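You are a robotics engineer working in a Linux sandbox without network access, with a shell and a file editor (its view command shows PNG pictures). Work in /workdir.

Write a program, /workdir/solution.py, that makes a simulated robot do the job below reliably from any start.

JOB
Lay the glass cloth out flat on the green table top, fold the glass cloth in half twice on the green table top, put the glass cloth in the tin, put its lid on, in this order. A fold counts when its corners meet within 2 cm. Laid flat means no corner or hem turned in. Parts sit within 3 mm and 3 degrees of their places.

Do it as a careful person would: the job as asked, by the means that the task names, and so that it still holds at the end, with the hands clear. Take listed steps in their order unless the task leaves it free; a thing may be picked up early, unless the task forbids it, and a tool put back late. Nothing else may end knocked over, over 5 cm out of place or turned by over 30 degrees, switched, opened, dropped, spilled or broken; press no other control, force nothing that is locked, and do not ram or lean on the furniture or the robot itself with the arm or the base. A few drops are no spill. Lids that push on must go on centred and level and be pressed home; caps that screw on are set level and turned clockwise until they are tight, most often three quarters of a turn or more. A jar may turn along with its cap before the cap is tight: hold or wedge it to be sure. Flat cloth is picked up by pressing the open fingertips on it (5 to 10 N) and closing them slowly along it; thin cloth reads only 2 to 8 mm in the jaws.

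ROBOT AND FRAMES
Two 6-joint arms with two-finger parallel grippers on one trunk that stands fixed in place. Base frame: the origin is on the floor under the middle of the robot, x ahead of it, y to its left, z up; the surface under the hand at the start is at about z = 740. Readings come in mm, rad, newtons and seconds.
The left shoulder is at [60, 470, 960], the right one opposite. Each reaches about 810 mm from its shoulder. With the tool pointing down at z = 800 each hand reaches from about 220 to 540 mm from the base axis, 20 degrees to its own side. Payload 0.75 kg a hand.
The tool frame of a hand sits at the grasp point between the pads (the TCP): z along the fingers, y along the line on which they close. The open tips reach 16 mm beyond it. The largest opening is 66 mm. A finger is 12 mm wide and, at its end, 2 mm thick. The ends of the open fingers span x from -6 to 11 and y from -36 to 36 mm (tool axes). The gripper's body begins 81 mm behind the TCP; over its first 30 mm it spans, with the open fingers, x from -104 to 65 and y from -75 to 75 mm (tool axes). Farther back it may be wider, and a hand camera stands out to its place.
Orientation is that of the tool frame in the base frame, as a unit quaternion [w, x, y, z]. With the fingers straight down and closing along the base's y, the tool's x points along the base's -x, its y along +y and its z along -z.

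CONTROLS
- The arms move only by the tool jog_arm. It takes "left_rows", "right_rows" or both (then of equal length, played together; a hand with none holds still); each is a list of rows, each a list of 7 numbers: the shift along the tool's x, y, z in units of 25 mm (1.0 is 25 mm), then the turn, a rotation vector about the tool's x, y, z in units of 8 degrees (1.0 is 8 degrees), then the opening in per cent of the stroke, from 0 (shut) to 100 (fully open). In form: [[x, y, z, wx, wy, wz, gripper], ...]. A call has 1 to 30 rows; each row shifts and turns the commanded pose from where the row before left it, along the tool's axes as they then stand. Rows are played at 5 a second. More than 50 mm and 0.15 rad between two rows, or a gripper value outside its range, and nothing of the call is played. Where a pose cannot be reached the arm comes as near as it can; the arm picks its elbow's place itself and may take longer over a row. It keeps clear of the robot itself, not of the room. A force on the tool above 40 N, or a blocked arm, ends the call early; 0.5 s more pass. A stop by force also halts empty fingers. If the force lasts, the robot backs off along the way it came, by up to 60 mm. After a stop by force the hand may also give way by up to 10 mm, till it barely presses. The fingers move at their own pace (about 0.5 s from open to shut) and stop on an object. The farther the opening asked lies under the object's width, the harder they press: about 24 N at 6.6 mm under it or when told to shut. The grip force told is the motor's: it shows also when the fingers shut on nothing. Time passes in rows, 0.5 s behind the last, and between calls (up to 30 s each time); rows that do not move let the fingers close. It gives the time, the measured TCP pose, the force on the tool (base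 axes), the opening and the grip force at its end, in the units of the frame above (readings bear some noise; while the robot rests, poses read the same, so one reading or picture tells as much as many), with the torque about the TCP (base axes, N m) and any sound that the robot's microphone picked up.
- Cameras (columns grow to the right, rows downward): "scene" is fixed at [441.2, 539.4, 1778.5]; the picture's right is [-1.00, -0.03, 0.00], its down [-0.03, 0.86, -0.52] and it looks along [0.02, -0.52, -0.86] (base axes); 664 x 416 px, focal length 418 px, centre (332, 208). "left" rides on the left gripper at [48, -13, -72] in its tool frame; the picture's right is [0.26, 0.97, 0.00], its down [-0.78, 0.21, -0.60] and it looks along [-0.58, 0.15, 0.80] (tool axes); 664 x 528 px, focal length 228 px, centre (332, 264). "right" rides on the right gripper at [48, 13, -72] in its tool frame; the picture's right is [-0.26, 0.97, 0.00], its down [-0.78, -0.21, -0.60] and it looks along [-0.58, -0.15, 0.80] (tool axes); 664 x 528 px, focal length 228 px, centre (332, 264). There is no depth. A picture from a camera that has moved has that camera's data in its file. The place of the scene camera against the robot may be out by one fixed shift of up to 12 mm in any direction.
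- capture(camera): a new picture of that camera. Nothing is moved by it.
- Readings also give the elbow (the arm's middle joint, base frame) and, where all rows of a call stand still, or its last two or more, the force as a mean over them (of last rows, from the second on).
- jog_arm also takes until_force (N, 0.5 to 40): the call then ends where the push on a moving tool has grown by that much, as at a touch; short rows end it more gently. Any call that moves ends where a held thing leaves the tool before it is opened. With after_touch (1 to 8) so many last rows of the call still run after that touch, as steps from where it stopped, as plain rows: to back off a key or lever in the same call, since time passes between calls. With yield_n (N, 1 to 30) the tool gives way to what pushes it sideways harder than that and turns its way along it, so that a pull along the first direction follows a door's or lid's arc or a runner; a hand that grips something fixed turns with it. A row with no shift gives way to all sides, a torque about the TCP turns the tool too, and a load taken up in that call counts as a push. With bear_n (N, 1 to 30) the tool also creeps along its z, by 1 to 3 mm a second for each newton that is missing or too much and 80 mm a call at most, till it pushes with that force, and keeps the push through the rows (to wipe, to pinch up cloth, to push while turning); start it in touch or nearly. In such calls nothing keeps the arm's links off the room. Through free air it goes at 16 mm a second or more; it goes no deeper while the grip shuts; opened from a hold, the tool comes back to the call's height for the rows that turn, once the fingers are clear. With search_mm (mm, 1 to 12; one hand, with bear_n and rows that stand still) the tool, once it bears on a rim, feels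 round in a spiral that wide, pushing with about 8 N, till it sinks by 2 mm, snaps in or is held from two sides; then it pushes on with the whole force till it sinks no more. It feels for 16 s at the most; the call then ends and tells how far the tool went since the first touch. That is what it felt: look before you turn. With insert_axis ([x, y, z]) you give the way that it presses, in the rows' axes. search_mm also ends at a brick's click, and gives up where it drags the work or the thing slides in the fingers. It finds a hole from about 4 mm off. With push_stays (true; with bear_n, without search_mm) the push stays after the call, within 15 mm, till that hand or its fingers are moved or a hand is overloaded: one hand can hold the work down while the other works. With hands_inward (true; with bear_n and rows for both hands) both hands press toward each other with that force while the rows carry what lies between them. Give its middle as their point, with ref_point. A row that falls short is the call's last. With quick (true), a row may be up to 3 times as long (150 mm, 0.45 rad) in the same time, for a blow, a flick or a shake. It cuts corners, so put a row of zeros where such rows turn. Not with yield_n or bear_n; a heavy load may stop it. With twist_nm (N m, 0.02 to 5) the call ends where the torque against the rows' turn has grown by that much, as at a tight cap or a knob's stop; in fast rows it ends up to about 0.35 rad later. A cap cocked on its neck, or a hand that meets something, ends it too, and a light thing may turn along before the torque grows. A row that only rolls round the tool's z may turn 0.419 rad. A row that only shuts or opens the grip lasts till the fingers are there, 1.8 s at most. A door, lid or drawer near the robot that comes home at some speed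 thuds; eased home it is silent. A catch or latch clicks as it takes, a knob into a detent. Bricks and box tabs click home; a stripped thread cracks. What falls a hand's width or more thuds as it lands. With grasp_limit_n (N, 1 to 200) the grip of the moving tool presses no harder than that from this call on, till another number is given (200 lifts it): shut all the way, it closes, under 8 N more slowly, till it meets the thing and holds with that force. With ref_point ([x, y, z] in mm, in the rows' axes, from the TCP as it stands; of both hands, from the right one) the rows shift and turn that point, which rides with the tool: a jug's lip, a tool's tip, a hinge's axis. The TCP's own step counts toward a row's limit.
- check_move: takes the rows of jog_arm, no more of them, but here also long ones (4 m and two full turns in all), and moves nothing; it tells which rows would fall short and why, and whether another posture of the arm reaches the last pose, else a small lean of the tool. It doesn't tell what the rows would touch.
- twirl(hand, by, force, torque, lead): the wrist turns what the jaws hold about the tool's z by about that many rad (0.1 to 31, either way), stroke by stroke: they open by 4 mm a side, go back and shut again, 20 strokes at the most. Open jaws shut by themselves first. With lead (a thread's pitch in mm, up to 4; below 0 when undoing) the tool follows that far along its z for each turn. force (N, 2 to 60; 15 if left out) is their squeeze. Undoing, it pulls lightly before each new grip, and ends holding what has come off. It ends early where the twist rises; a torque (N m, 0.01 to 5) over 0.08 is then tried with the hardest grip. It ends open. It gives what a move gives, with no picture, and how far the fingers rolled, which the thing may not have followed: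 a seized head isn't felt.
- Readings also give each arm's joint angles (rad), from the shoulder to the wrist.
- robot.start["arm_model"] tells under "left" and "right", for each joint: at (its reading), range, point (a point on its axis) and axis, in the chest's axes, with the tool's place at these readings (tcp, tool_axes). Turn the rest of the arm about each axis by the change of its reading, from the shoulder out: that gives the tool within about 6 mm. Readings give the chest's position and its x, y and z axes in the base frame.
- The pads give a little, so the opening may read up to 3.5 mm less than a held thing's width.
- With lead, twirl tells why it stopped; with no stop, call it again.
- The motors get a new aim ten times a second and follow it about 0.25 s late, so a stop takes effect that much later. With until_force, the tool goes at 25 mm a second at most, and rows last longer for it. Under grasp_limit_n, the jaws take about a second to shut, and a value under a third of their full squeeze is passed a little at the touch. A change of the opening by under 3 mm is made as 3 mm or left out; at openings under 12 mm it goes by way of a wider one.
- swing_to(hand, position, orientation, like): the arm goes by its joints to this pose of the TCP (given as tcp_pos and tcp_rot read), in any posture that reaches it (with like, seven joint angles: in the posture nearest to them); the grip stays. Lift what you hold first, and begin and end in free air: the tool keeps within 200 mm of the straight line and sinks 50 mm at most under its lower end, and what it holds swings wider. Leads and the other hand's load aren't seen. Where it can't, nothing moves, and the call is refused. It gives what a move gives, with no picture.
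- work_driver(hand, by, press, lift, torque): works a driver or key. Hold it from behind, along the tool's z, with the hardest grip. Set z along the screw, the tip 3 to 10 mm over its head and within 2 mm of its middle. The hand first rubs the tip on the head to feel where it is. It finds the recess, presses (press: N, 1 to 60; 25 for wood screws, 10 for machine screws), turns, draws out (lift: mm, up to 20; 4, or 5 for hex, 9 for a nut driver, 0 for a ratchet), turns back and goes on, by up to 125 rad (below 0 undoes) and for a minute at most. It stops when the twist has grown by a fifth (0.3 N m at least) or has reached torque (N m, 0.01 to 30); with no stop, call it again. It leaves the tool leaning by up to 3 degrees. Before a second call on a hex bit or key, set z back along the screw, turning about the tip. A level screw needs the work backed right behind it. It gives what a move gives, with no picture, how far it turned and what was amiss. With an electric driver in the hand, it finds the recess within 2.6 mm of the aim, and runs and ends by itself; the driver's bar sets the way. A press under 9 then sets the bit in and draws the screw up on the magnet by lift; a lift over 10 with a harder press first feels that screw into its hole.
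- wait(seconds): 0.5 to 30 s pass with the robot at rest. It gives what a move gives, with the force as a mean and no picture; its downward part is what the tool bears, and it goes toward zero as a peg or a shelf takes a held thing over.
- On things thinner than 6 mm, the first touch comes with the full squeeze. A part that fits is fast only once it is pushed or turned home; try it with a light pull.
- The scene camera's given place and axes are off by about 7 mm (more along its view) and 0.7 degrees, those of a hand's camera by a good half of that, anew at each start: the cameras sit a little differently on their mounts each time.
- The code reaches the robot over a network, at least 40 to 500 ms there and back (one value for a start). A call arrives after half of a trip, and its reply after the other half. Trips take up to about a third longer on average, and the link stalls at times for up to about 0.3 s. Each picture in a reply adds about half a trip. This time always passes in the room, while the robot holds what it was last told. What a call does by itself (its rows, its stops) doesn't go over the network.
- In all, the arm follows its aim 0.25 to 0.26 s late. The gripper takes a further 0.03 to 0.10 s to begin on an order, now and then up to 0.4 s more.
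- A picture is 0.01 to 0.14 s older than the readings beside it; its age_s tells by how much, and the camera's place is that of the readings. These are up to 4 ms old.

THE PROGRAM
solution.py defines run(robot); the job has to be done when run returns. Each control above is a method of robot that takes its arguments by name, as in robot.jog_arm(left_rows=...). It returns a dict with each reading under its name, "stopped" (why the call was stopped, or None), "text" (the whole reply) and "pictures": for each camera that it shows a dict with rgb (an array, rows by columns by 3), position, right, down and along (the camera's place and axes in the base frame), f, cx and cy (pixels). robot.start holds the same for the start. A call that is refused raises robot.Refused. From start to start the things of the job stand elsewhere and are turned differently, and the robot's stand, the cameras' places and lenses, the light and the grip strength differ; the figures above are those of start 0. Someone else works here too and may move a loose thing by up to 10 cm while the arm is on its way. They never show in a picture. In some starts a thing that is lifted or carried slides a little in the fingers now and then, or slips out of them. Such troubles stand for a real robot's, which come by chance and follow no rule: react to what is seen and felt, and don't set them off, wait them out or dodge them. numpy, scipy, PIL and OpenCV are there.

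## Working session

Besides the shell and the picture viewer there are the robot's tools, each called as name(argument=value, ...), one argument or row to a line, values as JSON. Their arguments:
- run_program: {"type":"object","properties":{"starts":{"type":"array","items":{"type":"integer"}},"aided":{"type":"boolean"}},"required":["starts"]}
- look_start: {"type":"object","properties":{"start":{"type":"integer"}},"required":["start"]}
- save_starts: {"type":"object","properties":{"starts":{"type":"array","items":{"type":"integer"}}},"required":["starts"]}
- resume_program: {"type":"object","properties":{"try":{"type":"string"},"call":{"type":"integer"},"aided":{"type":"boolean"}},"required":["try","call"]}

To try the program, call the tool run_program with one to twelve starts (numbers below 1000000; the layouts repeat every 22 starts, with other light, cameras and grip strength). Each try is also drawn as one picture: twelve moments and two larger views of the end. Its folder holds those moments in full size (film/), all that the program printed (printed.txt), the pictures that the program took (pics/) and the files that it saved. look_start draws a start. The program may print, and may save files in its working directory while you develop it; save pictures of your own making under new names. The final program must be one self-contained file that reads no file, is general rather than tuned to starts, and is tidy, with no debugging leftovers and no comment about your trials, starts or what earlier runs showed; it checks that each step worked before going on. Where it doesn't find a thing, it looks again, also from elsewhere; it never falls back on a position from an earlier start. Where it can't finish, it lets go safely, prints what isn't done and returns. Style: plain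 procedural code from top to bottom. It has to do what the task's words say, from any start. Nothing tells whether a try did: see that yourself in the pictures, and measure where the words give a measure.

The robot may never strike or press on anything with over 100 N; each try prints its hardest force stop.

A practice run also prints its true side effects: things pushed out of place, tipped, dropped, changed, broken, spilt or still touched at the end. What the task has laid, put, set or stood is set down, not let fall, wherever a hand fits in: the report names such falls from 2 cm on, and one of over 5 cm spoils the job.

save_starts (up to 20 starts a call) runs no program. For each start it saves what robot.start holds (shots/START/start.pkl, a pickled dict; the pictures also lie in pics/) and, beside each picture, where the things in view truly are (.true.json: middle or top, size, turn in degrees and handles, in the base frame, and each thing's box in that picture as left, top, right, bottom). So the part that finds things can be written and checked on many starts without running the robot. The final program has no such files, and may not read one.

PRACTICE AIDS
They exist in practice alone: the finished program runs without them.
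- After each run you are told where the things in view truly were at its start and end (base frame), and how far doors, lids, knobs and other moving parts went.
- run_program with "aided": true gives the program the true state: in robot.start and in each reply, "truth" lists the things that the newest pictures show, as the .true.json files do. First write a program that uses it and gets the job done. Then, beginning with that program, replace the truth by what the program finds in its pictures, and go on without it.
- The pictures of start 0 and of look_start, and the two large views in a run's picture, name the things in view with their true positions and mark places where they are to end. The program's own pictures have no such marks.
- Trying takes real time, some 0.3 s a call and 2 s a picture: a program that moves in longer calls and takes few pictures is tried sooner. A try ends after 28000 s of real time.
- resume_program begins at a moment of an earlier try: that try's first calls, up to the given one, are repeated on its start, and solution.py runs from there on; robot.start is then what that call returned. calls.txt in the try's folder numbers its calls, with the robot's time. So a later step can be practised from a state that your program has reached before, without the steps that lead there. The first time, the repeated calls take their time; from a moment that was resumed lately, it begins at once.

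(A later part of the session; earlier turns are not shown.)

```bash
cd /workdir; cat dev/parts/p3* dev/parts/p5*
```

```text
# ---------------------------------------------------------------- seeing the cloth

def table_view(shots, centre, half, cell, z=TABLE + 2):
    """A plan of the table about centre, each cell from the picture that sees it best.

    It holds the cloth's outline in steps of 1 mm, counter-clockwise, for each point
    of it whether bare table is seen beside it, and how red the cloth is in each cell.
    """
    steps = np.arange(-half, half + cell / 2, cell)
    grid = np.dstack(np.meshgrid(centre[0] + steps, centre[1] + steps, [z]))
    best, share, red = np.zeros((3,) + grid.shape[:2])
    picture = np.zeros(grid.shape, np.uint8)  #D
    for shot in shots:
        pixels = (project(shot, grid) - 0.5).astype(np.float32)
        tinware = cv2.morphologyEx(shot["blue"].astype(np.uint8), cv2.MORPH_OPEN, np.ones((7, 7)))
        masks = shot["white"], shot["green"] | (tinware > 0)
        known = cv2.morphologyEx((masks[0] | masks[1]).astype(np.uint8), cv2.MORPH_OPEN, np.ones((3, 3)))
        white, green = (cv2.remap((mask * known).astype(np.float32), pixels, None, cv2.INTER_LINEAR)
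                        for mask in masks)
        ray = camera_pose(shot)[0] - grid
        merit = (white + green > 0.8) * ray[..., 2] ** 2 / np.linalg.norm(ray, axis=2) ** 3
        picture[(merit > best) | (best == 0)] = cv2.remap(shot["rgb"], pixels, None, cv2.INTER_LINEAR)[(merit > best) | (best == 0)]  #D
        share = np.where(merit > best, white / (white + green + 1e-6), share)
        red = np.where(merit > best, cv2.remap(shot["red"], pixels, None, cv2.INTER_LINEAR), red)
        best = np.maximum(best, merit)
    on_top = np.all((grid[..., :2] > state["top"][0] + 4) & (grid[..., :2] < state["top"][1] + 3), axis=2)
    view = {"origin": grid[0, 0, :2], "cell": cell, "known": (best > 0) & on_top, "outline": None}
    view["rgb"] = picture  #D
    cloth = (view["known"] & (share > 0.5)).astype(np.uint8)
    bare = (view["known"] & (share <= 0.5)).astype(np.uint8)
    view["cloth"], view["red"] = cloth.astype(float), cloth * red
    size = 2 * int(1 + 4 / cell) + 1
    cloth = cv2.morphologyEx(cloth, cv2.MORPH_CLOSE, np.ones((size, size))) & (1 - bare)
    blobs = outlines(cloth)
    if not blobs or cv2.contourArea(blobs[0]) * cell ** 2 < 400:
        return view
    ring = blobs[0][::-1]
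    seen = cv2.dilate(bare, np.ones((size + 4, size + 4)))[ring[:, 1], ring[:, 0]]
    ring = gaussian_filter1d(view["origin"] + cell * ring, 0.8, axis=0, mode="wrap")
    arc = np.r_[0, np.cumsum(np.linalg.norm(np.diff(ring, axis=0), axis=1))]
    even = np.arange(0.0, arc[-1])
    view["outline"] = np.c_[np.interp(even, arc, ring[:, 0]), np.interp(even, arc, ring[:, 1])]
    view["seen"] = np.interp(even, arc, seen) > 0.5
    moments = cv2.moments(view["outline"].astype(np.float32))
    view["area"] = moments["m00"]
    view["centre"] = np.array([moments["m10"], moments["m01"]]) / moments["m00"]
    return view


def opening_angles(outline, span):
    """The inner angle at each point of an outline, between the points span mm either side."""
    ahead = np.roll(outline, -span, axis=0) - outline
    behind = np.roll(outline, span, axis=0) - outline
    angles = (bearing(behind.T) - bearing(ahead.T)) % 360
    return angles, bearing(ahead.T) + angles / 2


def corners_of(view, widest=150):
    """The pointed places of the cloth's outline."""
    outline = view["outline"]
    if outline is None:
        return []
    fine, _ = opening_angles(outline, 14)
    middle, inward = opening_angles(outline, 30)
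    coarse, _ = opening_angles(outline, 60)
    pointed = (fine + middle) / 2
    corners = []
    for index in np.argsort(pointed):
        if pointed[index] > widest:
            break
        around = np.arange(index - 22, index + 23) % len(outline)
        if pointed[index] <= pointed[around].min() and view["seen"][around[10:-10]].mean() > 0.8:
            corners.append({"place": outline[index], "inward": inward[index], "index": index,
                            "angles": np.array([fine[index], middle[index], coarse[index]])})
    return corners


def redness(view, starts, inward):
    """How red the cloth is, on average, along a line from each of the starts toward that bearing."""
    points = starts[:, None] + np.arange(6.0, 56.0)[:, None] * direction(inward)
    cells = ((points - view["origin"]) / view["cell"]).T[::-1]
    red, cloth = (map_coordinates(view[key], cells, order=1).sum(axis=0) for key in ("red", "cloth"))
    return red / np.maximum(cloth, 20)


def rectangle(view, angle):
    """The corners of a rectangle of cloth whose far side lies toward about that bearing.

    They are the near left, near right, far right and far left one, each where two sides
    would meet. A corner tells how far the cloth falls short of it and how bent the side after it is.
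    """
    outline = view["outline"]
    angle += wrapped(cv2.minAreaRect(outline.astype(np.float32))[2] - angle, 90)
    ends = [np.argmax(outline @ direction(angle + turn)) for turn in (135, 225, 315, 45)]
    lines, bends = [], []
    for first, last in zip(ends, np.roll(ends, -1)):
        side = np.roll(outline, -first, axis=0)[:(last - first) % len(outline)]
        if len(side) < 60:
            return None
        side = side[len(side) // 7:-(len(side) // 7)]
        normal = np.linalg.svd(side - side.mean(axis=0), full_matrices=False)[2][1]
        lines.append(np.r_[normal, side.mean(axis=0) @ normal])
        bends.append(np.abs(side @ normal - lines[-1][2]).max())
    meeting = np.stack([np.roll(lines, 1, axis=0), lines], axis=1)
    if np.abs(np.linalg.det(meeting[..., :2])).min() < 0.7:
        return None
    places = np.linalg.solve(meeting[..., :2], meeting[..., 2:])[..., 0]
    ahead = np.roll(places, -1, axis=0) - places
    inward = unit(ahead) - np.roll(unit(ahead), 1, axis=0)
    return [{"place": place, "inward": bearing(way), "side": np.linalg.norm(side), "bend": bend,
             "missing": -cv2.pointPolygonTest(outline.astype(np.float32), place.tolist(), True)}
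            for place, way, side, bend in zip(places, inward, ahead, bends)]

# ---------------------------------------------------------------- handling the cloth

NEAR_HEM = 258.0
CARRYING_ANGLES = np.mgrid[-120:121:10, -40:81:5, -40:41:10].reshape(3, -1)
CARRYING_AXES = tool_axes(*CARRYING_ANGLES)
# By what is pinched: its layers, the opening, how far inside the edge the outer fingertip and the
# fingers' middle come down at least, by how many degrees the outer finger dips, and how much standing upright counts.
PINCHES = {"corner": (1, 32.0, -3.0, 9.0, 0.0, 1.0), "top": (2, 32.0, 9.0, 14.0, 0.0, 1.0),
           "sheet": (1, 43.0, 0.0, 12.0, 0.0, 1.0), "pad": (4, 42.0, -10.0, 0.0, 0.0, 1.0),
           "free": (2, 44.0, -11.0, 14.0, 2.0, 8.0), "joined": (2, 44.0, -11.0, 12.0, 0.0, 1.0)}


def survey(centre=None):
    """Look at the whole cloth with both hands; returns its plan."""
    for attempt in range(4):
        if centre is None:
            if attempt:
                park(HANDS)
            view = table_view([snap("scene")], state["top"].mean(axis=0), 510, 3.0)
            if view["outline"] is None or view["area"] < 0.08 * CLOTH ** 2:
                continue
            centre = view["centre"]
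        travel({hand: viewpoint(hand, at(centre + [0, SIDE[hand] * 125], TABLE), 370,
                                heading=-SIDE[hand] * 90, low=15) for hand in HANDS})
        view = table_view([snap(camera) for camera in HANDS + ("scene",)], centre, 330, 1.5)
        true_cloth("survey")  #D
        if view["outline"] is None or view["area"] < 0.12 * CLOTH ** 2:
            centre = None
        elif np.linalg.norm(view["centre"] - centre) > 70 and attempt < 3:
            centre = view["centre"]
        else:
            return view
    raise Unfinished("the cloth is nowhere to be seen")


def spot_at(place, inward, edges, kind, care=1.0, **more):
    """How to pinch the cloth at a place on its outline, inside the edges that have these inward bearings.

    The fingers close along the last edge; care tells how much that matters.
    """
    how = zip(("layers", "opening", "margin", "inset", "dip", "upright"), PINCHES[kind])
    return dict(how, place=place, inward=inward, edges=np.array([direction(edge) for edge in edges]),
                heading=edges[-1], kind=kind, care=care, **more)


def corner_spot(corner, toward, kind="corner", **options):
    """A spot in a corner, with the fingers closing along that edge which runs nearer to the bearing toward."""
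    inward = corner["inward"]
    turn = np.copysign(45, wrapped(toward - inward))
    return dict(corner, **spot_at(corner["place"], inward, [inward + turn, inward - turn], kind, **options))


def hem_spots(left, right, **options):
    """The spots at which the hands take a hem by its corners."""
    run = bearing(left["place"] - right["place"])
    return {"left": corner_spot(left, run + 180, **options), "right": corner_spot(right, run, **options)}


def pinch_place(spot, axes=None):
    """The place between the open fingertips."""
    closing = direction(spot["heading"] + 90 if axes is None else bearing(axes[:, 1]))
    insets = np.maximum(spot["margin"] + spot["opening"] / 2 * np.abs(spot["edges"] @ closing), spot["inset"])
    return spot["place"] + insets @ spot["edges"]


def plan_pinch(spots):
    """The tool axes with which the hands can pinch their spots together and their cost, or None."""
    turn, tilt = (grid.ravel() for grid in np.meshgrid(np.arange(-180, 180, 5), np.arange(-20, 41, 4)))
    tips, ways = {}, {}
    for hand, spot in spots.items():
        tips[hand] = at(pinch_place(spot), TABLE)
        heading = spot["heading"] + turn
        costs = (spot["upright"] * (tilt ** 2 / 30 + 0.3 * np.abs(tilt))
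                 + spot["care"] * np.abs(wrapped(turn, 180))
                 + 0.15 * np.maximum(np.abs(wrapped(heading - azimuth(hand, tips[hand]))) - 75, 0))
        roll = spot["dip"] * spot["edges"][0] @ direction(heading + 90)
        ways[hand] = postures(hand, tips[hand], tool_axes(heading, tilt, roll), costs, 12)
    return keep_apart(tips, ways)


def over(spot, axes):
    return at(pinch_place(spot, axes), TABLE + 75) - at(axes[:, 2], 0) * 60, axes, STROKE


def hover_over(spots):
    """Bring the open hands over their spots. Returns the axes in which they are to pinch, or None."""
    axes, _ = plan_pinch(spots) or (None, None)
    arrived = axes and travel({hand: over(spots[hand], axes[hand]) for hand in spots}, height=865.0)
    return axes if arrived else None


def to_middle_line(view, spot, place):
    """The step along a spot's edge from a place on it to the cloth's middle line, which runs beside a stripe.

    It is nil for spots that are not meant to lie on that line.
    """
    if "stripe" not in spot:
        return np.zeros(2)
    steps = np.arange(-21, 21.1, 0.5)[:, None] * spot["stripe"]
    profile = gaussian_filter1d(redness(view, place + STRIPE / 2 * spot["stripe"] + steps, spot["inward"]), 5)
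    note("stripe", steps[np.argmax(profile)] @ spot["stripe"], 100 * profile.max(), 100 * np.median(profile))  #D
    return steps[np.argmax(profile)] * (profile.max() > np.median(profile) + 0.02)


def spot_below(hand, spot):
    """Find the corner or edge of a spot again from close by. Returns the spot as seen, or None."""
    view, inward = table_view([snap(hand)], spot["place"], 110, 0.7), direction(spot["inward"])
    costs = [(distance(c["place"], spot["place"]) + 0.3 * c["angles"][:2].mean()
              + 0.3 * abs(wrapped(c["inward"] - spot["inward"])), k, c)
             for k, c in enumerate(corners_of(view, widest=160))
             if distance(c["place"], spot["place"]) < 40 and abs(wrapped(c["inward"] - spot["inward"])) < 60]
    draw("hover" + hand[0], view, [spot["place"]], [(c["place"], c["place"] + 20 * direction(c["inward"])) for _, _, c in sorted(costs)[:1]])  #D
    note("corner", hand, spot["place"], costs and min(costs)[2])  #D
    if costs and len(spot["edges"]) == 2:
        return dict(spot, place=min(costs)[2]["place"])
    if view["outline"] is None or not view["seen"].any():
        return None
    offsets = view["outline"][view["seen"]] - spot["place"]
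    nearest = offsets[np.argmin(np.linalg.norm(offsets, axis=1))]
    place = spot["place"] + nearest @ inward * inward
    return dict(spot, place=place + to_middle_line(view, spot, place)) if np.linalg.norm(nearest) < 18 else None


def holds_cloth(hand):
    return 0.35 < grip_width(hand) < 14


def upward_force(hand):
    return state["readings"].get(hand + "_mean force", state["readings"][hand + "_force"])[2]


def press(places, floor=TABLE):
    """Lower the fingertips from just over a floor until they push on it.

    An arm gives way both up and outward, so its aim sinks and draws in alike.
    """
    free = {hand: upward_force(hand) for hand in places}
    out = {hand: place - state["shoulder"][hand][:2] for hand, place in places.items()}
    spring = {hand: (np.linalg.norm(out[hand]) / 430) ** 2 for hand in places}
    depths = {hand: 5 * spring[hand] - 1 for hand in places}
    for _ in range(6):
        move({hand: (at(places[hand] - 0.6 * (depths[hand] + 2) * unit(out[hand]), floor - depths[hand]), None, None)
              for hand in places}, speed=50, rest=3)
        weak = [hand for hand in places if upward_force(hand) - free[hand] < 5]
        note("pressed", {hand: (pose_of(hand)[0] - at(place, TABLE), upward_force(hand) - free[hand]) for hand, place in places.items()})  #D
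        if not weak:
            break
        depths.update({hand: depths[hand] + 2 + 2 * spring[hand] for hand in weak})


def close_slowly(spots):
    """Close the fingers a little with each row, so that the cloth rises between them.

    A hand moves meanwhile so that its inner finger stays put and the outer one pushes the edge.
    Returns by how much.
    """
    tips, drift = {hand: aim_of(hand)[0] for hand in spots}, {}
    for hand, spot in spots.items():
        closing = at(direction(bearing(aim_of(hand)[1][:, 1])), 0)
        drift[hand] = (spot["opening"] / 2 - 2) * (closing[:2] @ spot["edges"][0]) * closing - UP
    for _ in range(2):
        if follow({hand: [(tips[hand] + share * drift[hand], None, min(spot["opening"] * (1 - share) + 24 * share, state["opening"][hand] * STROKE / 100))
                          for share in (0.2, 0.4, 0.6, 0.8, 1.0)] for hand, spot in spots.items()}):
            break
    move({hand: (None, None, 14) for hand in spots})
    set_grip(spots, 0)
    return drift


def press_on(spots, axes):
    """Press the open fingertips on the cloth at spots. Returns the places that the hands aim at for it.

    A first descent shows how far the arms trail; the second comes the same way and allows for it.
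    """
    def descend(places, **options):
        follow({hand: [(at(place + 9 * direction(azimuth(hand, place) + 90), TABLE + 42),
                        axes[hand], spots[hand]["opening"]), (at(place, TABLE + 24), None, None),
< truncated lines 292-396 >
...adings)]
        if None not in tilts:
            yield tips, tool_axes(headings, tilts), max(tilts) + 0.1 * abs(askew)


def plan_slide(starts, *motion):
    """The cheapest ways by hand in which the hands slide the cloth without touching each other, or None."""
    pairings = product(*(ways_to_slide(hand, start, *motion) for hand, start in starts.items()))
    for ways in sorted(pairings, key=lambda ways: sum(cost for *_, cost in ways)):
        poses = {hand: list(zip(tips, axes)) for hand, (tips, axes, _) in zip(starts, ways)}
        balls = [[arm_balls(hand, *pose) for pose in poses[hand]] for hand in poses]
        if len(balls) == 1 or min(map(gap_between, *balls)) > 28:
            return poses
    return None


def slide(choices, pivot, shift, floor=TABLE):
    """Press the open fingertips on the cloth, then turn it about pivot and shift it on the floor.

    Of the choices (places by hand, turn) the first that the hands can follow is taken. Returns whether there is one.
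    """
    for starts, turn in choices:
        ways = plan_slide(starts, pivot, shift, turn, floor)
        if not ways:
            continue
        note("slide", starts, turn)  #D
        goals = {hand: (way[0][0] + 90 * UP, way[0][1], 60) for hand, way in ways.items()}
        travel({hand: goals.get(hand, parking(hand)) for hand in HANDS})
        move({hand: (at(start, floor + 24), None, None) for hand, start in starts.items()}, speed=100, rest=3)
        press(starts, floor + 4)
        follow({hand: [(tip + aim_of(hand)[0] - way[0][0], axes, None) for tip, axes in way]
                for hand, way in ways.items()}, speed=70, rest=1)
        draw_up(starts, floor)
        state["spine"] += turn
        return True
    return False


def either_hand(place, turn=0.0):
    """The choices for sliding the cloth with one hand: the nearer hand and the whole turn first."""
    return [({hand: place}, share * turn) for share in (1.0, 0.5, 0.0)
            for hand in sorted(HANDS, key=lambda hand: -SIDE[hand] * place[1])]


def plan_carry(stations, start=None, upright=True, lean=0.0):
    """Paths through stations (tips by hand) that twist the held cloth least, and their cost.

    The hands stand upright if they can, or else keep the tilt of their pinch; their fingers lean away
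    from the robot by lean. Stations out of reach are left out; the cost is then endless.
    """
    def run_of(tips):
        return bearing(tips["left"] - tips["right"]) if len(tips) == 2 else 0.0

    poses = dict(start or {hand: aim_of(hand) for hand in stations[0]})
    paths, total = {hand: [] for hand in poses}, 0.0
    first_run = run_of({hand: tip for hand, (tip, _) in poses.items()})
    grip = {hand: heading_of(axes) - first_run for hand, (_, axes) in poses.items()}
    tilts = {hand: 0.0 if upright else bearing(-state["pinched"][hand][1][2, ::-2]) for hand in poses}
    for tips in stations:
        height = min(tip[2] for tip in tips.values()) - TABLE
        leaning = cv2.Rodrigues(-np.radians(lean) * at(direction(run_of(tips)), 0))[0]
        ways, weights = {}, [0.35 if upright else 2.5, 0, 0.25 if height > 45 else 2.0]
        for hand, (last_tip, last_axes) in poses.items():
            wanted = grip[hand] + run_of(tips)
            candidates = leaning @ about_z(wanted) @ CARRYING_AXES
            costs = (0.4 * angle_between(candidates, leaning @ tool_axes(wanted, tilts[hand]))
                     + weights @ np.abs(CARRYING_ANGLES) + 0.25 * angle_between(candidates, last_axes))
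            unwinding = np.abs(wrist_roll(hand, tips[hand], candidates) - wrist_roll(hand, last_tip, last_axes))
            ways[hand] = postures(hand, tips[hand], candidates, np.where(unwinding < 130, costs, np.inf))
        plan = keep_apart(tips, ways)
        total += plan[1] if plan else np.inf
        if plan:
            for hand in poses:
                poses[hand] = tips[hand], plan[0][hand]
                paths[hand].append((*poses[hand], None))
    return paths, total


def carry(stations, speed, **options):
    """Take the held cloth through stations. Returns whether it is still held."""
    paths, _ = plan_carry(stations, **options)
    if all(paths.values()):
        follow(paths, speed)
    return all(holds_cloth(hand) for hand in paths)


def dragging(ends, back, drop, floor=TABLE):
    """Stations on which cloth that hangs down by drop is dragged out from ends + back to ends."""
    return [{hand: at(end[:2] + share * np.asarray(back), floor + 7 + rise * drop)
             for hand, end in ends.items()} for share, rise in
            ((1.0, 1.11), (0.98, 1.02), (0.75, 0.82), (0.5, 0.55), (0.25, 0.24), (0.1, 0.07), (0.03, 0.01), (0, 0))]


def abreast(x, z, span):
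    """Tips for both hands holding a hem crosswise, z over the table."""
    return {hand: np.array([x, state["middle"] + SIDE[hand] * span / 2, TABLE + z]) for hand in HANDS}


def hands_apart():
    return np.linalg.norm(pose_of("left")[0] - pose_of("right")[0])


# ---------------------------------------------------------------- laying it flat

def lies_flat(view, leeway):
    """Whether the cloth is a full square with straight hems and all its corners out, give or take leeway."""
    corners = view["area"] > 0.9 * CLOTH ** 2 and rectangle(view, 0)
    note("flat?", corners and [np.array([c[k] for c in corners]) for k in ("side", "missing", "bend")])  #D
    return (bool(corners) and view["area"] > (1.015 - 0.004 * leeway) * CLOTH ** 2
            and all(corner["side"] > CLOTH - 5 - leeway and corner["missing"] < 11 + leeway
                    and corner["bend"] < 7 + leeway for corner in corners))


def bluntness(corner):
    return np.maximum(corner["angles"] - 95, 0).mean()


def failures_at(corner):
    """A cost for each time that pinching has failed there."""
    return 20 * sum(distance(corner["place"], place) < 25 for place in state["failed"])


def likely_hems(view, luck):
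    """The pairs of corners that most likely end one hem, the best first.

    In a heap the corners nearest the robot lie free. After the cloth has been laid,
    the corners that hung down (far: 1, near: -1) are truer than those that were held.
    Folded cloth has them across from its spine, where only the top layer is to be taken.
    """
    corners, around = corners_of(view), len(view["outline"])
    heaped = view["area"] < 0.45 * CLOTH ** 2
    for corner in corners:
        offset = corner["place"] - view["centre"]
        trailing = -offset @ direction(state["spine"]) if state["folds"] else offset[0] * (state["hung"] or -heaped)
        corner["doubt"] = luck() + failures_at(corner) + (
            0.5 * bluntness(corner) - 0.4 * trailing if heaped or state["folds"] else bluntness(corner) - 0.025 * trailing)
    options = []
    for left in corners:
        for right in corners:
            gap = left["place"] - right["place"]
            apart = abs(wrapped(left["index"] - right["index"], around)) / around
            askew = abs(wrapped(bearing(gap) - 90))
            if 60 < np.linalg.norm(gap) < CLOTH + 25 and askew < 115:
                options.append((left["doubt"] + right["doubt"] + 0.2 * askew
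                                + 200 * max(abs(apart - 0.24) - 0.06, 0),
                                hem_spots(left, right, kind="top" if state["folds"] else "corner", care=0.3 if heaped else 1.0)))
    options.sort(key=lambda option: option[0])
    note("options", [(o[0], o[1]["left"]["place"], o[1]["right"]["place"]) for o in options[:3]])  #D
    draw("survey", view, [c["place"] for c in corners], [(o[1]["left"]["place"], o[1]["right"]["place"]) for o in options[:1]])  #D
    return [hem for _, hem in options[:5]]


def length_of(hem):
    return np.linalg.norm(hem["left"]["place"] - hem["right"]["place"])


def pull_corner(pulls):
    """Do the cheapest of the pulls (cost, corner, where to) that a hand can."""
    for _, corner, end in sorted(pulls, key=lambda pull: pull[0] + failures_at(pull[1])):
        if (end[0] < NEAR_HEM + 55 or square_distance(end, state["tin"]) < TIN_HALF + 35
                or square_distance(end, state["lid"]) < LID_HALF + 25):
            continue
        spot, stations = corner_spot(corner, corner["inward"], care=0.1), [at(end, TABLE + 20)]
        for hand in sorted(HANDS, key=lambda hand: -SIDE[hand] * (corner["place"][1] + end[1])):
            plan = plan_pinch({hand: spot})
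            if plan and plan_carry([{hand: stations[0]}], {hand: over(spot, plan[0][hand])[:2]})[1] < np.inf:
                note("pull", hand, corner["place"], end)  #D
                park([OTHER[hand]])
                if take({hand: spot}):
                    carry([{hand: tip} for tip in [aim_of(hand)[0] + 35 * UP] + stations], 120)
                    let_go([hand])
                return
    state["misses"] += 1


def part_corners(view, hem):
    """Draw one end of a hem away from the other, so that there is room for both hands."""
    pulls = []
    for hand, corner in hem.items():
        for angle in range(0, 360, 20):
            for length in (90, 130):
                end = corner["place"] + length * direction(angle)
                gain = (np.linalg.norm(end - hem[OTHER[hand]]["place"])
                        + 0.3 * np.linalg.norm(end - view["centre"]))
                remote = np.linalg.norm(end - [360.0, state["middle"] / 2])
                pulls.append((bluntness(corner) - gain + 0.3 * remote, corner, end))
    pull_corner(pulls)


def fetch_cloth(view, luck):
    """Draw the cloth by one corner toward where both hands reach it."""
    way = np.array([410.0, state["middle"] / 2]) - view["centre"]
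    way = way if np.linalg.norm(way) > 40 else 90 * direction(180 + 10 * luck())
    pull_corner([(0.3 * bluntness(corner) - (corner["place"] - view["centre"]) @ unit(way) + luck(),
                  corner, np.maximum(corner["place"] + way + 25 * unit(way), [NEAR_HEM + 60, -np.inf]))
                 for corner in corners_of(view, widest=165)])


def stretch_hem():
    """Lift the cloth clear of the table and part the hands until its hem is just taut.

    Returns how far apart they are then, or None if the cloth slips out.
    """
    tips = {hand: aim_of(hand)[0] for hand in HANDS}
    span = min(hands_apart() - 8, CLOTH - 75)
    middle = (tips["left"] + tips["right"]) / 2
    lifted = {hand: middle + span / 2 * unit(tips[hand] - middle) + 80 * UP for hand in HANDS}
    held = carry([lifted, abreast(440, 200, span), abreast(440, 400, span)], 220)
    while held and span < CLOTH + 40:
        span += 24 if span < CLOTH - 100 else 12
        held = carry([abreast(440, 400, span)], 120)
        note("span", span, hands_apart(), span - hands_apart())  #D
        if held and span - hands_apart() > 14:
            return hands_apart() + 2
    return span if held else None


def over_the_edge(end, span):
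    """Stations on which the hanging cloth dips between table and stand and is drawn out to end.

    The table's edge wipes open what is turned under.
    """
    edge = state["top"][0, 0]
    return [abreast(x, z, span) for x, z in ((edge - 36, 365), (edge - 36, 250), (edge + 110, 205),
                                             (edge + 220, 100), (end - 45, 24), (end - 12, 10), (end, 7))]


def lay_out(span, inward):
    """Drag the hanging cloth onto the table and let go: away from the robot if that is asked for and can be done.

    Returns about where its centre lies.
    """
    ways = [] if inward else [over_the_edge(x, span) for x in (610, 595, 580)]
    ways += [dragging(abreast(NEAR_HEM + 10, 0, span), [x - NEAR_HEM - 10, 0], CLOTH - 10)
             for x in range(700, 400, -20)]
    stations = next((way for way in ways if plan_carry([way[0], way[-1]])[1] < 260), ways[-1])
    start, end = stations[0]["left"][0], stations[-1]["left"][0]
    state["hung"] = 1 if start > end else -1
    note("lay", start, end)  #D
    if not carry(stations[:1], 200):
        return set_down()
    if carry(stations[1:], 200):
        sweep_out()
    else:
        let_go(HANDS)
    return np.array([end + np.clip(start - end, -CLOTH, CLOTH) / 2, state["middle"]])


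def set_down():
    """After a slip, put back what a hand has barely lifted, or drag it out so that its corners come to show."""
    note("SLIPPED", {hand: (pose_of(hand)[0], grip_width(hand)) for hand in HANDS})  #D
    holding = [hand for hand in HANDS if holds_cloth(hand)]
    if len(holding) != 1:
        return let_go(holding) if holding else None
    hand, empty = holding[0], OTHER[holding[0]]
    tip, axes = aim_of(empty)
    move({empty: (drawn_in(empty, tip + [0, 60 * SIDE[empty], 60], axes), None, STROKE)})
    if aim_of(hand)[0][2] < TABLE + 170:
        carry([{hand: at(state["pinched"][hand][0], TABLE + 20)}], 120)
    else:
        park([empty])
        end = {hand: np.array([NEAR_HEM + 45, state["middle"] + 20 * SIDE[hand]])}
        carry(dragging(end, [330, 0], 1.25 * CLOTH), 200)
    let_go([hand])


def turn_cloth(view, turn):
    """Turn the cloth about its centre, and draw that to the middle of the table."""
    note("TURN", view["centre"], turn)  #D
    on_cloth = view["outline"][np.argmin(distance(view["outline"], view["centre"]))]
    if cv2.pointPolygonTest(view["outline"].astype(np.float32), view["centre"].tolist(), False) > 0:
        on_cloth = view["centre"]
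    slide(either_hand(on_cloth, turn), on_cloth, [420.0, max(state["middle"], beside_tin() + 245)] - view["centre"])


def spread(view, luck):
    """One step toward a flat cloth: hang it by a hem and drag it out, or draw it to where that can be done.

    Returns about where it lies then, or None.
    """
    hems, centre = likely_hems(view, luck), view["centre"]
    hem = next((hem for hem in hems if plan_pinch(hem)), None)
    opened, may_pull = view["area"] > 0.6 * CLOTH ** 2, state["pulls"] < 2
    state["pulls"] += 1
    if state["misses"] > 1:
        turn_cloth(view, 45)
        centre, state["misses"] = None, 0
    elif hems and length_of(hems[0]) < 150 and abs(centre[1] - state["middle"] / 2) < 170 and may_pull:
        part_corners(view, hems[0])
        state["folds"] = 0
    elif opened and hems and hem is not hems[0] and may_pull:
        turn_cloth(view, wrapped(180 - bearing((hems[0]["left"]["place"] + hems[0]["right"]["place"]) / 2 - centre)))
        centre, state["hung"] = None, -1
    elif hem is None or hem is not hems[0] and may_pull:
        fetch_cloth(view, luck)
        centre, state["hung"], state["folds"] = None, 0, 0
    elif take(hem):
        run = hem["left"]["place"] - hem["right"]["place"]
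        inward = not opened or (centre - hem["right"]["place"]) @ [run[1], -run[0]] > 0
        inward = inward and not (state["hung"] > 0 and view["area"] > 0.93 * CLOTH ** 2 and state["lays"] > 1)
        state["lays"], state["pulls"], state["folds"], span = state["lays"] + 1, 0, 0, stretch_hem()
        centre = lay_out(span, inward) if span else set_down()
    return centre
```

```bash
cd /workdir; cat dev/parts/p6* dev/parts/p7* dev/parts/p9*
```

```text
# ---------------------------------------------------------------- folding

FAR_END = 434.0
GRIP_DEPTH = 33.0


def middle_spots(view, corners):
    """The spots at which the hands take the cloth on the line that halves it.

    That line runs beside a stripe, on the side toward the end whose hem is red.
    """
    near_left, near_right, far_right, far_left = (corner["place"] for corner in corners)
    left, right = (near_left + far_left) / 2, (near_right + far_right) / 2
    along = unit(far_left + far_right - near_left - near_right)
    across = bearing(along) + 90
    ends = [(near_right + 0.25 * (near_left - near_right), 1), (far_right + 0.25 * (far_left - far_right), -1)]
    near, far = (redness(view, end + way * np.arange(-2.0, 16.0)[:, None] * along, across).sum() for end, way in ends)
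    note("ends", near, far)  #D
    stripe = along if near > far else -along
    return {"left": spot_at(left, across + 180, [across + 180], "sheet", care=5.0, stripe=stripe),
            "right": spot_at(right, across, [across], "sheet", care=5.0, stripe=stripe)}


def holding(centre, turn, span, z):
    """Tips for both hands holding a line of cloth, turned from crosswise by turn, z over the table."""
    return {hand: at(np.add(centre, SIDE[hand] * span / 2 * direction(turn + 90)), TABLE + z) for hand in HANDS}


def held_line():
    """The middle between the hands, how far their line is turned from crosswise, and its length."""
    left, right = (aim_of(hand)[0][:2] for hand in HANDS)
    return (left + right) / 2, bearing(left - right) - 90, hands_apart()


def fold_in_half(spots):
    """Lift the cloth by its middle line until its halves hang together, and drag it out over the table's edge.

    That wipes open what is turned under. Returns whether the cloth was pinched.
    """
    if not take(spots):
        return False
    middle, lie, span = held_line()
    true_cloth("taken", True); note("grips", [grip_width(hand) for hand in HANDS], span)  #D
    edge, y = state["top"][0, 0], state["middle"]
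    hanging = [holding(middle, lie, span, z) for z in (40, 120, 210)]
    hanging += [holding([edge + x, y], 0, span, z) for x, z in ((60, 210), (-36, 210), (-36, 120), (55, 112))]
    dragged = [holding([edge + x, y], 0, span, z) for x, z in ((135, 72), (195, 34), (230, 15), (245, 11))]
    if carry(hanging, 120, upright=False) and carry(dragged, 120, upright=False, lean=-30):
        let_go(HANDS, opening=STROKE)
    else:
        set_down()
    return True


def turn_strip(view):
    """Turn the strip, pressing on both its halves, until it points at the robot.

    Returns where its centre goes, or None if the hands can't do it.
    """
    goal = np.array([458.0, max(0.0, beside_tin() + 130) + 0.3 * min(state["middle"], 0)])
    choices = []
    for reach in (100, 80):
        for spine in (-90, 90) if state["middle"] <= 0 else (90, -90):
            turn = wrapped(spine - state["spine"])
            far = "left" if turn < 0 else "right"
            outward = direction(-turn)
            if abs(turn) < 120:
                choices.append(({far: view["centre"] + reach * outward, OTHER[far]: view["centre"] - 125 * outward}, turn))
    return goal if slide(choices, view["centre"], goal - view["centre"]) else None


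def open_side():
    """The hand on whose side the layers of the strip, which points at the robot, are not joined."""
    return "left" if direction(state["spine"])[1] < 0 else "right"


def end_spots(corners):
    """The spots at which the hands take the strip's near end; the fingers close along the strip."""
    near, far = (corners[0], corners[3]), (corners[1], corners[2])
    if near[0]["place"][0] > far[0]["place"][0]:
        near, far = far, near
    along = bearing(far[0]["place"] - near[0]["place"])
    joined, free = (corner_spot(corner, along, kind, care=5.0) for corner, kind in zip(near, ("joined", "free")))
    return dict(zip(HANDS, sorted((joined, free), key=lambda spot: -spot["place"][1])))


def lies_bare(hand, spot):
    """Whether the table shows where the corner of a spot lay, so that no layer was left behind."""
    shot = snap(hand)
    points = spot["place"] + np.mgrid[8:27:2, 6:31:2].reshape(2, -1).T @ spot["edges"]
    pixels = project(shot, np.c_[points, np.full(len(points), TABLE)])
    white, green = (map_coordinates(shot[key].astype(float), pixels.T[::-1], order=0).mean() for key in ("white", "green"))
    note("bare?", hand, white, green)  #D
    return white < green


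def lift_end(spots):
    """Pinch the strip's end and lift it. Unless both layers come up, it is put back. Returns whether they do."""
    if not take(spots):
        return False
    middle, lie, span = held_line()
    ends("taken", spots)  #D
    held = carry([holding(middle + 35 * direction(lie), lie, span, 60)], 80, upright=False)
    ends("lifted")  #D
    if held and lies_bare(open_side(), spots[open_side()]):
        return True
    carry([holding(middle - 8 * direction(lie), lie, span, 20)], 80, upright=False)
    let_go(HANDS, TABLE + 5, 34)
    return False


def far_corners(near):
    """By hand, the corners of the strip's end that lies about there, or None if its layers have parted."""
    view = table_view([snap(hand) for hand in HANDS], near + [50, 0], 135, 1.0, TABLE + 4)
    draw("lower", view)  #D
    if view["outline"] is None:
        return None
    outline = view["outline"]
    left, right = (np.argmax(outline @ direction(45 * SIDE[hand])) for hand in HANDS)
    end = np.roll(outline, -right, axis=0)[:(left - right) % len(outline) + 1]
    lie, width = bearing(end[-1] - end[0]) - 90, distance(end[0], end[-1])
    bend = np.ptp(end @ direction(lie))
    note("lower", end[-1], end[0], lie, width, bend)  #D
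    return dict(zip(HANDS, end[[-1, 0]])) if abs(width - CLOTH / 2) < 25 and bend < 22 else None


def short_of(corners, free, span, short, z, inset=15):
    """Tips that hold the strip's end short of these corners and z over the table; free is the hand at the open side."""
    across = unit(corners["left"] - corners["right"])
    middle, lie = corners[free] - SIDE[free] * (inset + span / 2) * across, bearing(across) - 90
    return holding(middle - short * direction(lie), lie, span, z)


def brush_open(tips):
    """Press on the folded cloth with the near fingertips and open the far ones, which brush the pinched hem open."""
    run = bearing(tips["left"] - tips["right"])
    way, level = at(direction(run - 90), 0.1), cv2.Rodrigues(np.radians(7) * at(direction(run), 0))[0]
    paths, _ = plan_carry([{hand: at(tip, TABLE + z) for hand, tip in tips.items()} for z in (70, 24)],
                          upright=False, lean=6)
    follow({hand: [(tip, axes, 12) for tip, axes, _ in path] for hand, path in paths.items()}, speed=100, rest=3)
    press({hand: tip[:2] for hand, tip in tips.items()}, TABLE + 4)
    ends("pressed")  #D
    follow({hand: [(aim_of(hand)[0] + 18 * share * way, None, 12 + 36 * share) for share in np.linspace(0.2, 1, 5)]
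            + [(None, level @ aim_of(hand)[1], None)] for hand in HANDS}, rest=2)
    ends("brushed")  #D
    draw_up(HANDS)


def fold_again():
    """Draw the strip's lifted end toward the robot, then roll it over onto the other end.

    The fingers lean after it, so that they do not crease it. Returns whether the ends were laid on each other.
    """
    ((_, y), _, span), free = held_line(), open_side()
    held = (carry([holding([x, y], 0, span, z) for x, z in ((280, 130), (215, 185))], 100, upright=False)
            and carry([holding([FAR_END - 150, y], 0, span, 160)], 100, upright=False, lean=-10)
            and carry([holding([FAR_END - 85, y], 0, span, 112)], 100, upright=False, lean=-25))
    move({hand: (None, None, None) for hand in HANDS}, rest=1)
    ends("out")  #D
    corners = held and far_corners(np.array([FAR_END, y]))
    if not corners or not carry([short_of(corners, free, span, GRIP_DEPTH + short, z)
                                 for short, z in ((20, 72), (4, 35))], 70, upright=False, lean=-30):
        set_down()
        return False
    move({hand: (None, None, None) for hand in HANDS}, rest=1)
    goals = short_of(corners, free, span, GRIP_DEPTH, 15)
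    trail = (aim_of(free)[0] - pose_of(free)[0]) * [1, 1, 0]
    move({hand: (goals[hand] + trail, None, None) for hand in HANDS}, speed=50, rest=1)
    ends("laid"); note("AIM", trail, [pose_of(hand)[0] - goals[hand] for hand in HANDS])  #D
    move({hand: (aim_of(hand)[0] + 7 * UP, None, 28) for hand in HANDS}, rest=3)
    carry([short_of(corners, free, span, 5, 70)], 80, upright=False, lean=-25)
    ends("up")  #D
    brush_open(short_of(corners, free, span - 6, GRIP_DEPTH + 9, 0, inset=20))
    ends("done")  #D
    return True


def folded_corners(view):
    """The corners of the folded cloth, beginning with those of its spine, or None if its layers are astray.

    It is a rectangle of the right size only if its layers lie on each other.
    """
    if state["folds"] == 1:
        _, (length, width), angle = cv2.minAreaRect(view["outline"].astype(np.float32))
        state["spine"] += wrapped(angle + 90 * (length > width) - state["spine"], 180)
    corners = rectangle(view, state["spine"] + 180)
    note("folded?", corners and [np.array([c[k] for c in corners]) for k in ("side", "missing", "bend")])  #D
    if corners and all(-32 < corner["side"] - side < 22 and corner["missing"] < 24
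                       for corner, side in zip(corners, (CLOTH / state["folds"], CLOTH / 2) * 2)):
        state["spine"] = bearing(corners[0]["place"] - corners[1]["place"]) + 90
        return corners
    return None

# ---------------------------------------------------------------- into the tin

TIN_FLOOR = 744.0


def runway():
    """The bearing in which the tin's left wall faces, and where before it the folded cloth is to wait."""
    facing = 90 + wrapped(state["tin"][2], 90)
    return facing, state["tin"][:2] + (TIN_HALF + 72 + CLOTH / 4) * direction(facing)


def spine_spot(corners):
    """The spot in the middle of the folded cloth's spine; the fingers close across it."""
    near_left, near_right = (corner["place"] for corner in corners[:2])
    inward = bearing(near_left - near_right) - 90
    return dict(spot_at((near_left + near_right) / 2, inward, [inward], "pad", care=3.0), heading=inward + 90)


def draw_into_tin(spot):
    """Draw the folded cloth by its spine over the tin's wall, so that its layers stay on each other.

    Returns whether it was pinched.
    """
    park(["left"])
    if not take({"right": spot}):
        return False
    pairs("PADTAKEN"); note("grips", grip_width("right")); snap("right")  #D
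    tin, facing = state["tin"], runway()[0]
    end = CLOTH / 4 - 12
    stations = [{"right": at(tin[:2] + ahead * direction(facing), z)} for ahead, z in (
        (TIN_HALF + 78, TABLE + 38), (TIN_HALF + 30, TIN_RIM + 32), (TIN_HALF - 20, TIN_RIM + 30),
        (30, TIN_RIM + 8), (-30, TIN_FLOOR + 28), (10 - end, TIN_FLOOR + 16), (-end, TIN_FLOOR + 12))]
    carry(stations, 90, upright=False)
    pairs("INTIN"); note("grips", grip_width("right"))  #D
    let_go(["right"], TIN_FLOOR + 6, 26)
    return True


def lies_in_tin():
    """Look into the tin and draw in what hangs over its rim. Returns whether the cloth is in it."""
    for _ in range(4):
        measure_tin(state["tin"])
        tin = state["tin"]
        view = table_view([snap("right")], tin, 230, 1.0, TIN_RIM)
        draw("tin", view); pairs("TIN")  #D
        if view["outline"] is None or square_distance(view["centre"], tin) > TIN_HALF:
            return False
        off_centre = square_distance(view["outline"], tin)
        note("in tin", off_centre.max(), view["area"] / CLOTH ** 2)  #D
        if off_centre.max() < TIN_HALF - 2:
            return True
        outward = unit(view["outline"][off_centre > TIN_HALF - 3].mean(axis=0) - tin[:2])
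        pull = min(off_centre.max() - TIN_HALF + 30, 70)
        slide(either_hand(tin[:2] + pull / 2 * outward), tin[:2], -pull * outward, TIN_FLOOR)
    raise Unfinished("the cloth hangs over the tin's rim")


# ---------------------------------------------------------------- putting the lid on

SEATED = 41.0


def seen_from_above(kind, near, lift=0.0, tin=None):
    """The place (x, y, yaw) and lift of the tin or lid as the right hand's camera alone has them, or None.

    A tin (place, lift) under the lid may show beside it.
    """
    shot = snap("right")
    edge = blue_blobs(shot)[1]
    edge = edge[square_distance(on_plane(shot, edge, lift + (TIN_RIM if kind == "tin" else LID_PLATE)), near) < 135]
    true_thing("tin"); true_thing("tin lid")  #D
    if len(edge) < 100:
        return None
    off_tin = hull_distance(project(shot, solid("tin", *tin)), edge) if tin else np.inf

    def misfits(values):
        off = hull_distance(project(shot, solid(kind, values, values[3])), edge)
        return np.r_[np.minimum(off, off_tin), (values[3] - lift) / 2]

    fit = least_squares(misfits, np.r_[near, lift], loss="soft_l1", f_scale=0.5)
    note("above", kind, fit.x, np.percentile(np.abs(fit.fun), [50, 75, 90]), len(edge))  #D
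    return (fit.x[:3], fit.x[3]) if np.percentile(np.abs(fit.fun), 75) < 1.5 else None


def meeting_place():
    """Where the lid lies within reach of both hands."""
    return np.array([345.0, max(0.0, beside_tin() + LID_HALF + 22), 0.0])


def put_lid_back():
    """Take the lid that the right hand holds off the tin and set it down on the table."""
    high = KNOB_TOP + SEATED + 22
    follow({"right": [(at(aim_of("right")[0], high), None, None), (at(meeting_place(), high), None, None),
                      (at(meeting_place(), KNOB_TOP - 16), None, None)]}, speed=100)
    let_go_of_knob()


def let_go_of_knob():
    set_grip(["right"], 50)
    move({"right": (aim_of("right")[0] + 80 * UP, None, STROKE)}, speed=150)


def hand_lid_over():
    """Put the lid on the table where the right hand gets at it. Returns its place."""
    for _ in range(5):
        park(HANDS)
        lid = locate("lid")
        if distance(lid[:2], state["tin"][:2]) < 190:
            take_knob("right", state["tin"], SEATED + 5, meeting_place())
            put_lid_back()
        elif distance(lid[:2], meeting_place()[:2]) > 40 and lid[1] > meeting_place()[1] - 40:
            shift_lid("left", lid, [meeting_place()])
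        else:
            return lid
    raise Unfinished("the lid cannot be brought to the tin")


def set_lid_on(lid, goal):
    """Carry the lid low to the tin and set it down on it at goal. Returns whether it got there."""
    lid = take_knob("right", lid)
    lid = (seen_from_above("lid", lid) or [lid])[0]
    start, turn = pose_of("right")[0], about_z(wrapped(goal[2] - lid[2], 90))
    tip, axes = at(goal, SEATED) + turn @ (start - at(lid, 0)), turn @ aim_of("right")[1]
    gap = square_distance(solid("lid", lid)[:, :2], goal).min() - TIN_HALF - 35
    beside = start + max(gap, 0) * at(unit(goal[:2] - lid[:2]), 0)
    follow({"right": [(start + 30 * UP, None, None), (beside + 30 * UP, None, None)]}, speed=150)
    if holds_knob("right"):
        follow({"right": [(at(beside, tip[2] + 40), None, None), (tip + 40 * UP, axes, None)]}, speed=150)
        come_down("right", tip + 16 * UP, axes, tolerance=1.5)
        move({"right": (aim_of("right")[0] - 11 * UP, None, None)}, speed=40, rest=2)
        note("lowered", pose_of("right")[0] - tip, upward_force("right"))  #D
    arrived = holds_knob("right")
    let_go_of_knob()
    return arrived


def nudge_lid(lid, shift):
    """Shift the lid on the tin by closing the fingers round where its knob should be."""
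    heading = azimuth("right", lid) + wrapped(bearing(shift) + 90 - azimuth("right", lid), 180)
    axes, z = tool_axes(heading), KNOB_TOP + SEATED - 13
    travel({"right": (at(lid, z + 75), axes, STROKE)})
    come_down("right", at(lid, z), axes, tolerance=6.0)
    lid = (seen_from_above("lid", lid, SEATED) or [lid])[0]
    come_down("right", at(lid[:2] + shift, z), axes, tolerance=1.0)
    set_grip(["right"], KNOB_WIDTH + 14)
    set_grip(["right"], KNOB_WIDTH - 2)
    seen_from_above("lid", lid, SEATED); note("nudged", lid, shift, pose_of("right")[0], grip_width("right"))  #D
    let_go_of_knob()


def put_lid_on():
    """Put the lid on the tin and nudge it until it has sunk in where the tin stands.

    Both are measured from one and the same pose. A lid that lies level but far off
    is hooked over the tin's wall; it is set on anew, with an allowance for the miss.
    """
    def look(kind, *where):
        follow({"right": [(lookout + [0, 20, -40], about_z(6) @ axes, STROKE), (lookout, axes, None)]}, rest=2)
        return seen_from_above(kind, *where) or (None, None)

    allowance = np.zeros(3)
    for _ in range(5):
        lid = hand_lid_over()
        measure_tin(state["tin"])
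        lookout, axes = at(state["tin"], TIN_RIM + 190), tool_axes(heading_of(knob_axes("right", lid)))
        tin, rim = look("tin", state["tin"])
        if tin is None or not set_lid_on(lid, tin + allowance):
            continue
        for nudges in range(6):
            lid, lift = look("lid", tin, rim + SEATED, (tin, rim))
            note("LID", lid is not None and (lid - tin, lift - rim))  #D
            if lid is None:
                break
            off, sunk = distance(lid[:2], tin[:2]), lift < rim + SEATED + 1.8
            if sunk and off < 2.0 and abs(lid[2] - tin[2]) < 2:
                return
            if nudges == 0 and off < 14:
                allowance += 0.7 * (tin - lid)
            if off > (5.5 if sunk else 12) or abs(lid[2] - tin[2]) > 2:
                break
            nudge_lid(lid, max(off, 0 if sunk else 2.5) * unit(tin[:2] - lid[:2]))
    raise Unfinished("the lid does not sit square on the tin")


# ---------------------------------------------------------------- the job

STEPS = ("laying the cloth flat", "folding it twice", "putting it in the tin", "putting the lid on")
ROUNDS = 24


def begin(robot):
    start = robot.start
    state.clear()
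    state.update({"robot": robot, "readings": start, "sightings": [], "table colour": {}, "adrift": set(),
                  "pinched": {}, "failed": [], "misses": 0, "hung": 0, "pulls": 0, "lays": 0, "done": 0,
                  "folds": 0, "spine": 0.0,
                  "offsets": {camera: np.zeros(6) for camera in ("scene",) + HANDS},
                  "mount": {hand: np.zeros(3) for hand in HANDS},
                  "mounts seen": {hand: [] for hand in HANDS}})
    state["shoulder"] = {hand: np.add(start["chest position"], start["arm_model"][hand]["point"][1])
                         for hand in HANDS}
    state["aim"] = {hand: read_pose(hand) for hand in HANDS}
    state["opening"] = {hand: 100.0 for hand in HANDS}
    for hand in HANDS:
        prepare(hand, start["pictures"][hand])


def lay_fold_and_stow():
    """Look at the cloth and do what comes next for it, until it lies folded in the tin."""
    generator = np.random.default_rng(0)
    centre, spreads, leeway, tries = None, 0, 0, 0
    for _ in range(ROUNDS):
        view = survey(centre)
        note("ROUND", state["folds"], spreads, "area", view["area"] / CLOTH ** 2); draw("round", view); pairs("NOW"); dump_state("r%d" % _); out_of_time()  #D
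        folded = state["folds"] and folded_corners(view)
        flat = lies_flat(view, leeway) and middle_spots(view, rectangle(view, 0))
        if folded and state["folds"] == 2:
            state["done"] = 2
            measure_tin(state["tin"])
            facing, centre = runway()
            turn = wrapped(facing + 180 - state["spine"])
            if distance(view["centre"], centre) > 30 or abs(turn) > 12:
                slide(either_hand(view["centre"], turn), view["centre"], centre - view["centre"])
            elif draw_into_tin(spine_spot(folded)) and lies_in_tin():
                return
        elif folded and tries < 4:
            spots, centre, tries = end_spots(folded), view["centre"], tries + 1
            if abs(wrapped(state["spine"] - 90, 180)) > 20 or not plan_pinch(spots):
                centre = turn_strip(view)
            elif lift_end(spots) and fold_again():
                centre = np.array([FAR_END - CLOTH / 4, centre[1]])
                state.update(folds=2, spine=180.0)
        elif flat and plan_pinch(flat):
            centre, state["done"], tries = view["centre"], 1, 0
            if fold_in_half(flat):
                centre = np.array([state["top"][0, 0] + 160, state["middle"]])
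                state.update(folds=1, spine=0.0)
        else:
            leeway = min(leeway + 4 * lies_flat(view, 12), 10)
            centre = spread(view, lambda: generator.normal(0, 0.7 * spreads))
            spreads, state["done"] = min(spreads + 1, 6), 0
    raise Unfinished("the cloth does not come to lie as it should")


def let_go_safely():
    """Lower what the hands still hold until it rests, and open them."""
    for hand in HANDS:
        if state["opening"][hand] == 0:
            rest = KNOB_TOP - 22 if holds_knob(hand) else TABLE + 10
            move({hand: (at(aim_of(hand)[0], rest), None, None)}, speed=100, until_force=20)
            set_grip([hand], STROKE)
            move({hand: (aim_of(hand)[0] + 80 * UP, None, None)})


def run(robot):
    begin(robot)
    try:
        make_room()
        lay_fold_and_stow()
        state["done"] = 3
        put_lid_on()
    except (Unfinished, robot.Refused) as trouble:
        print("Not done: %s (%s)." % (", ".join(STEPS[state["done"]:]), trouble))
        note("UNFINISHED", trouble)  #D
        let_go_safely()
    park(HANDS)
    pairs("FINAL"); true_thing("tin"); true_thing("tin lid")  #D
```

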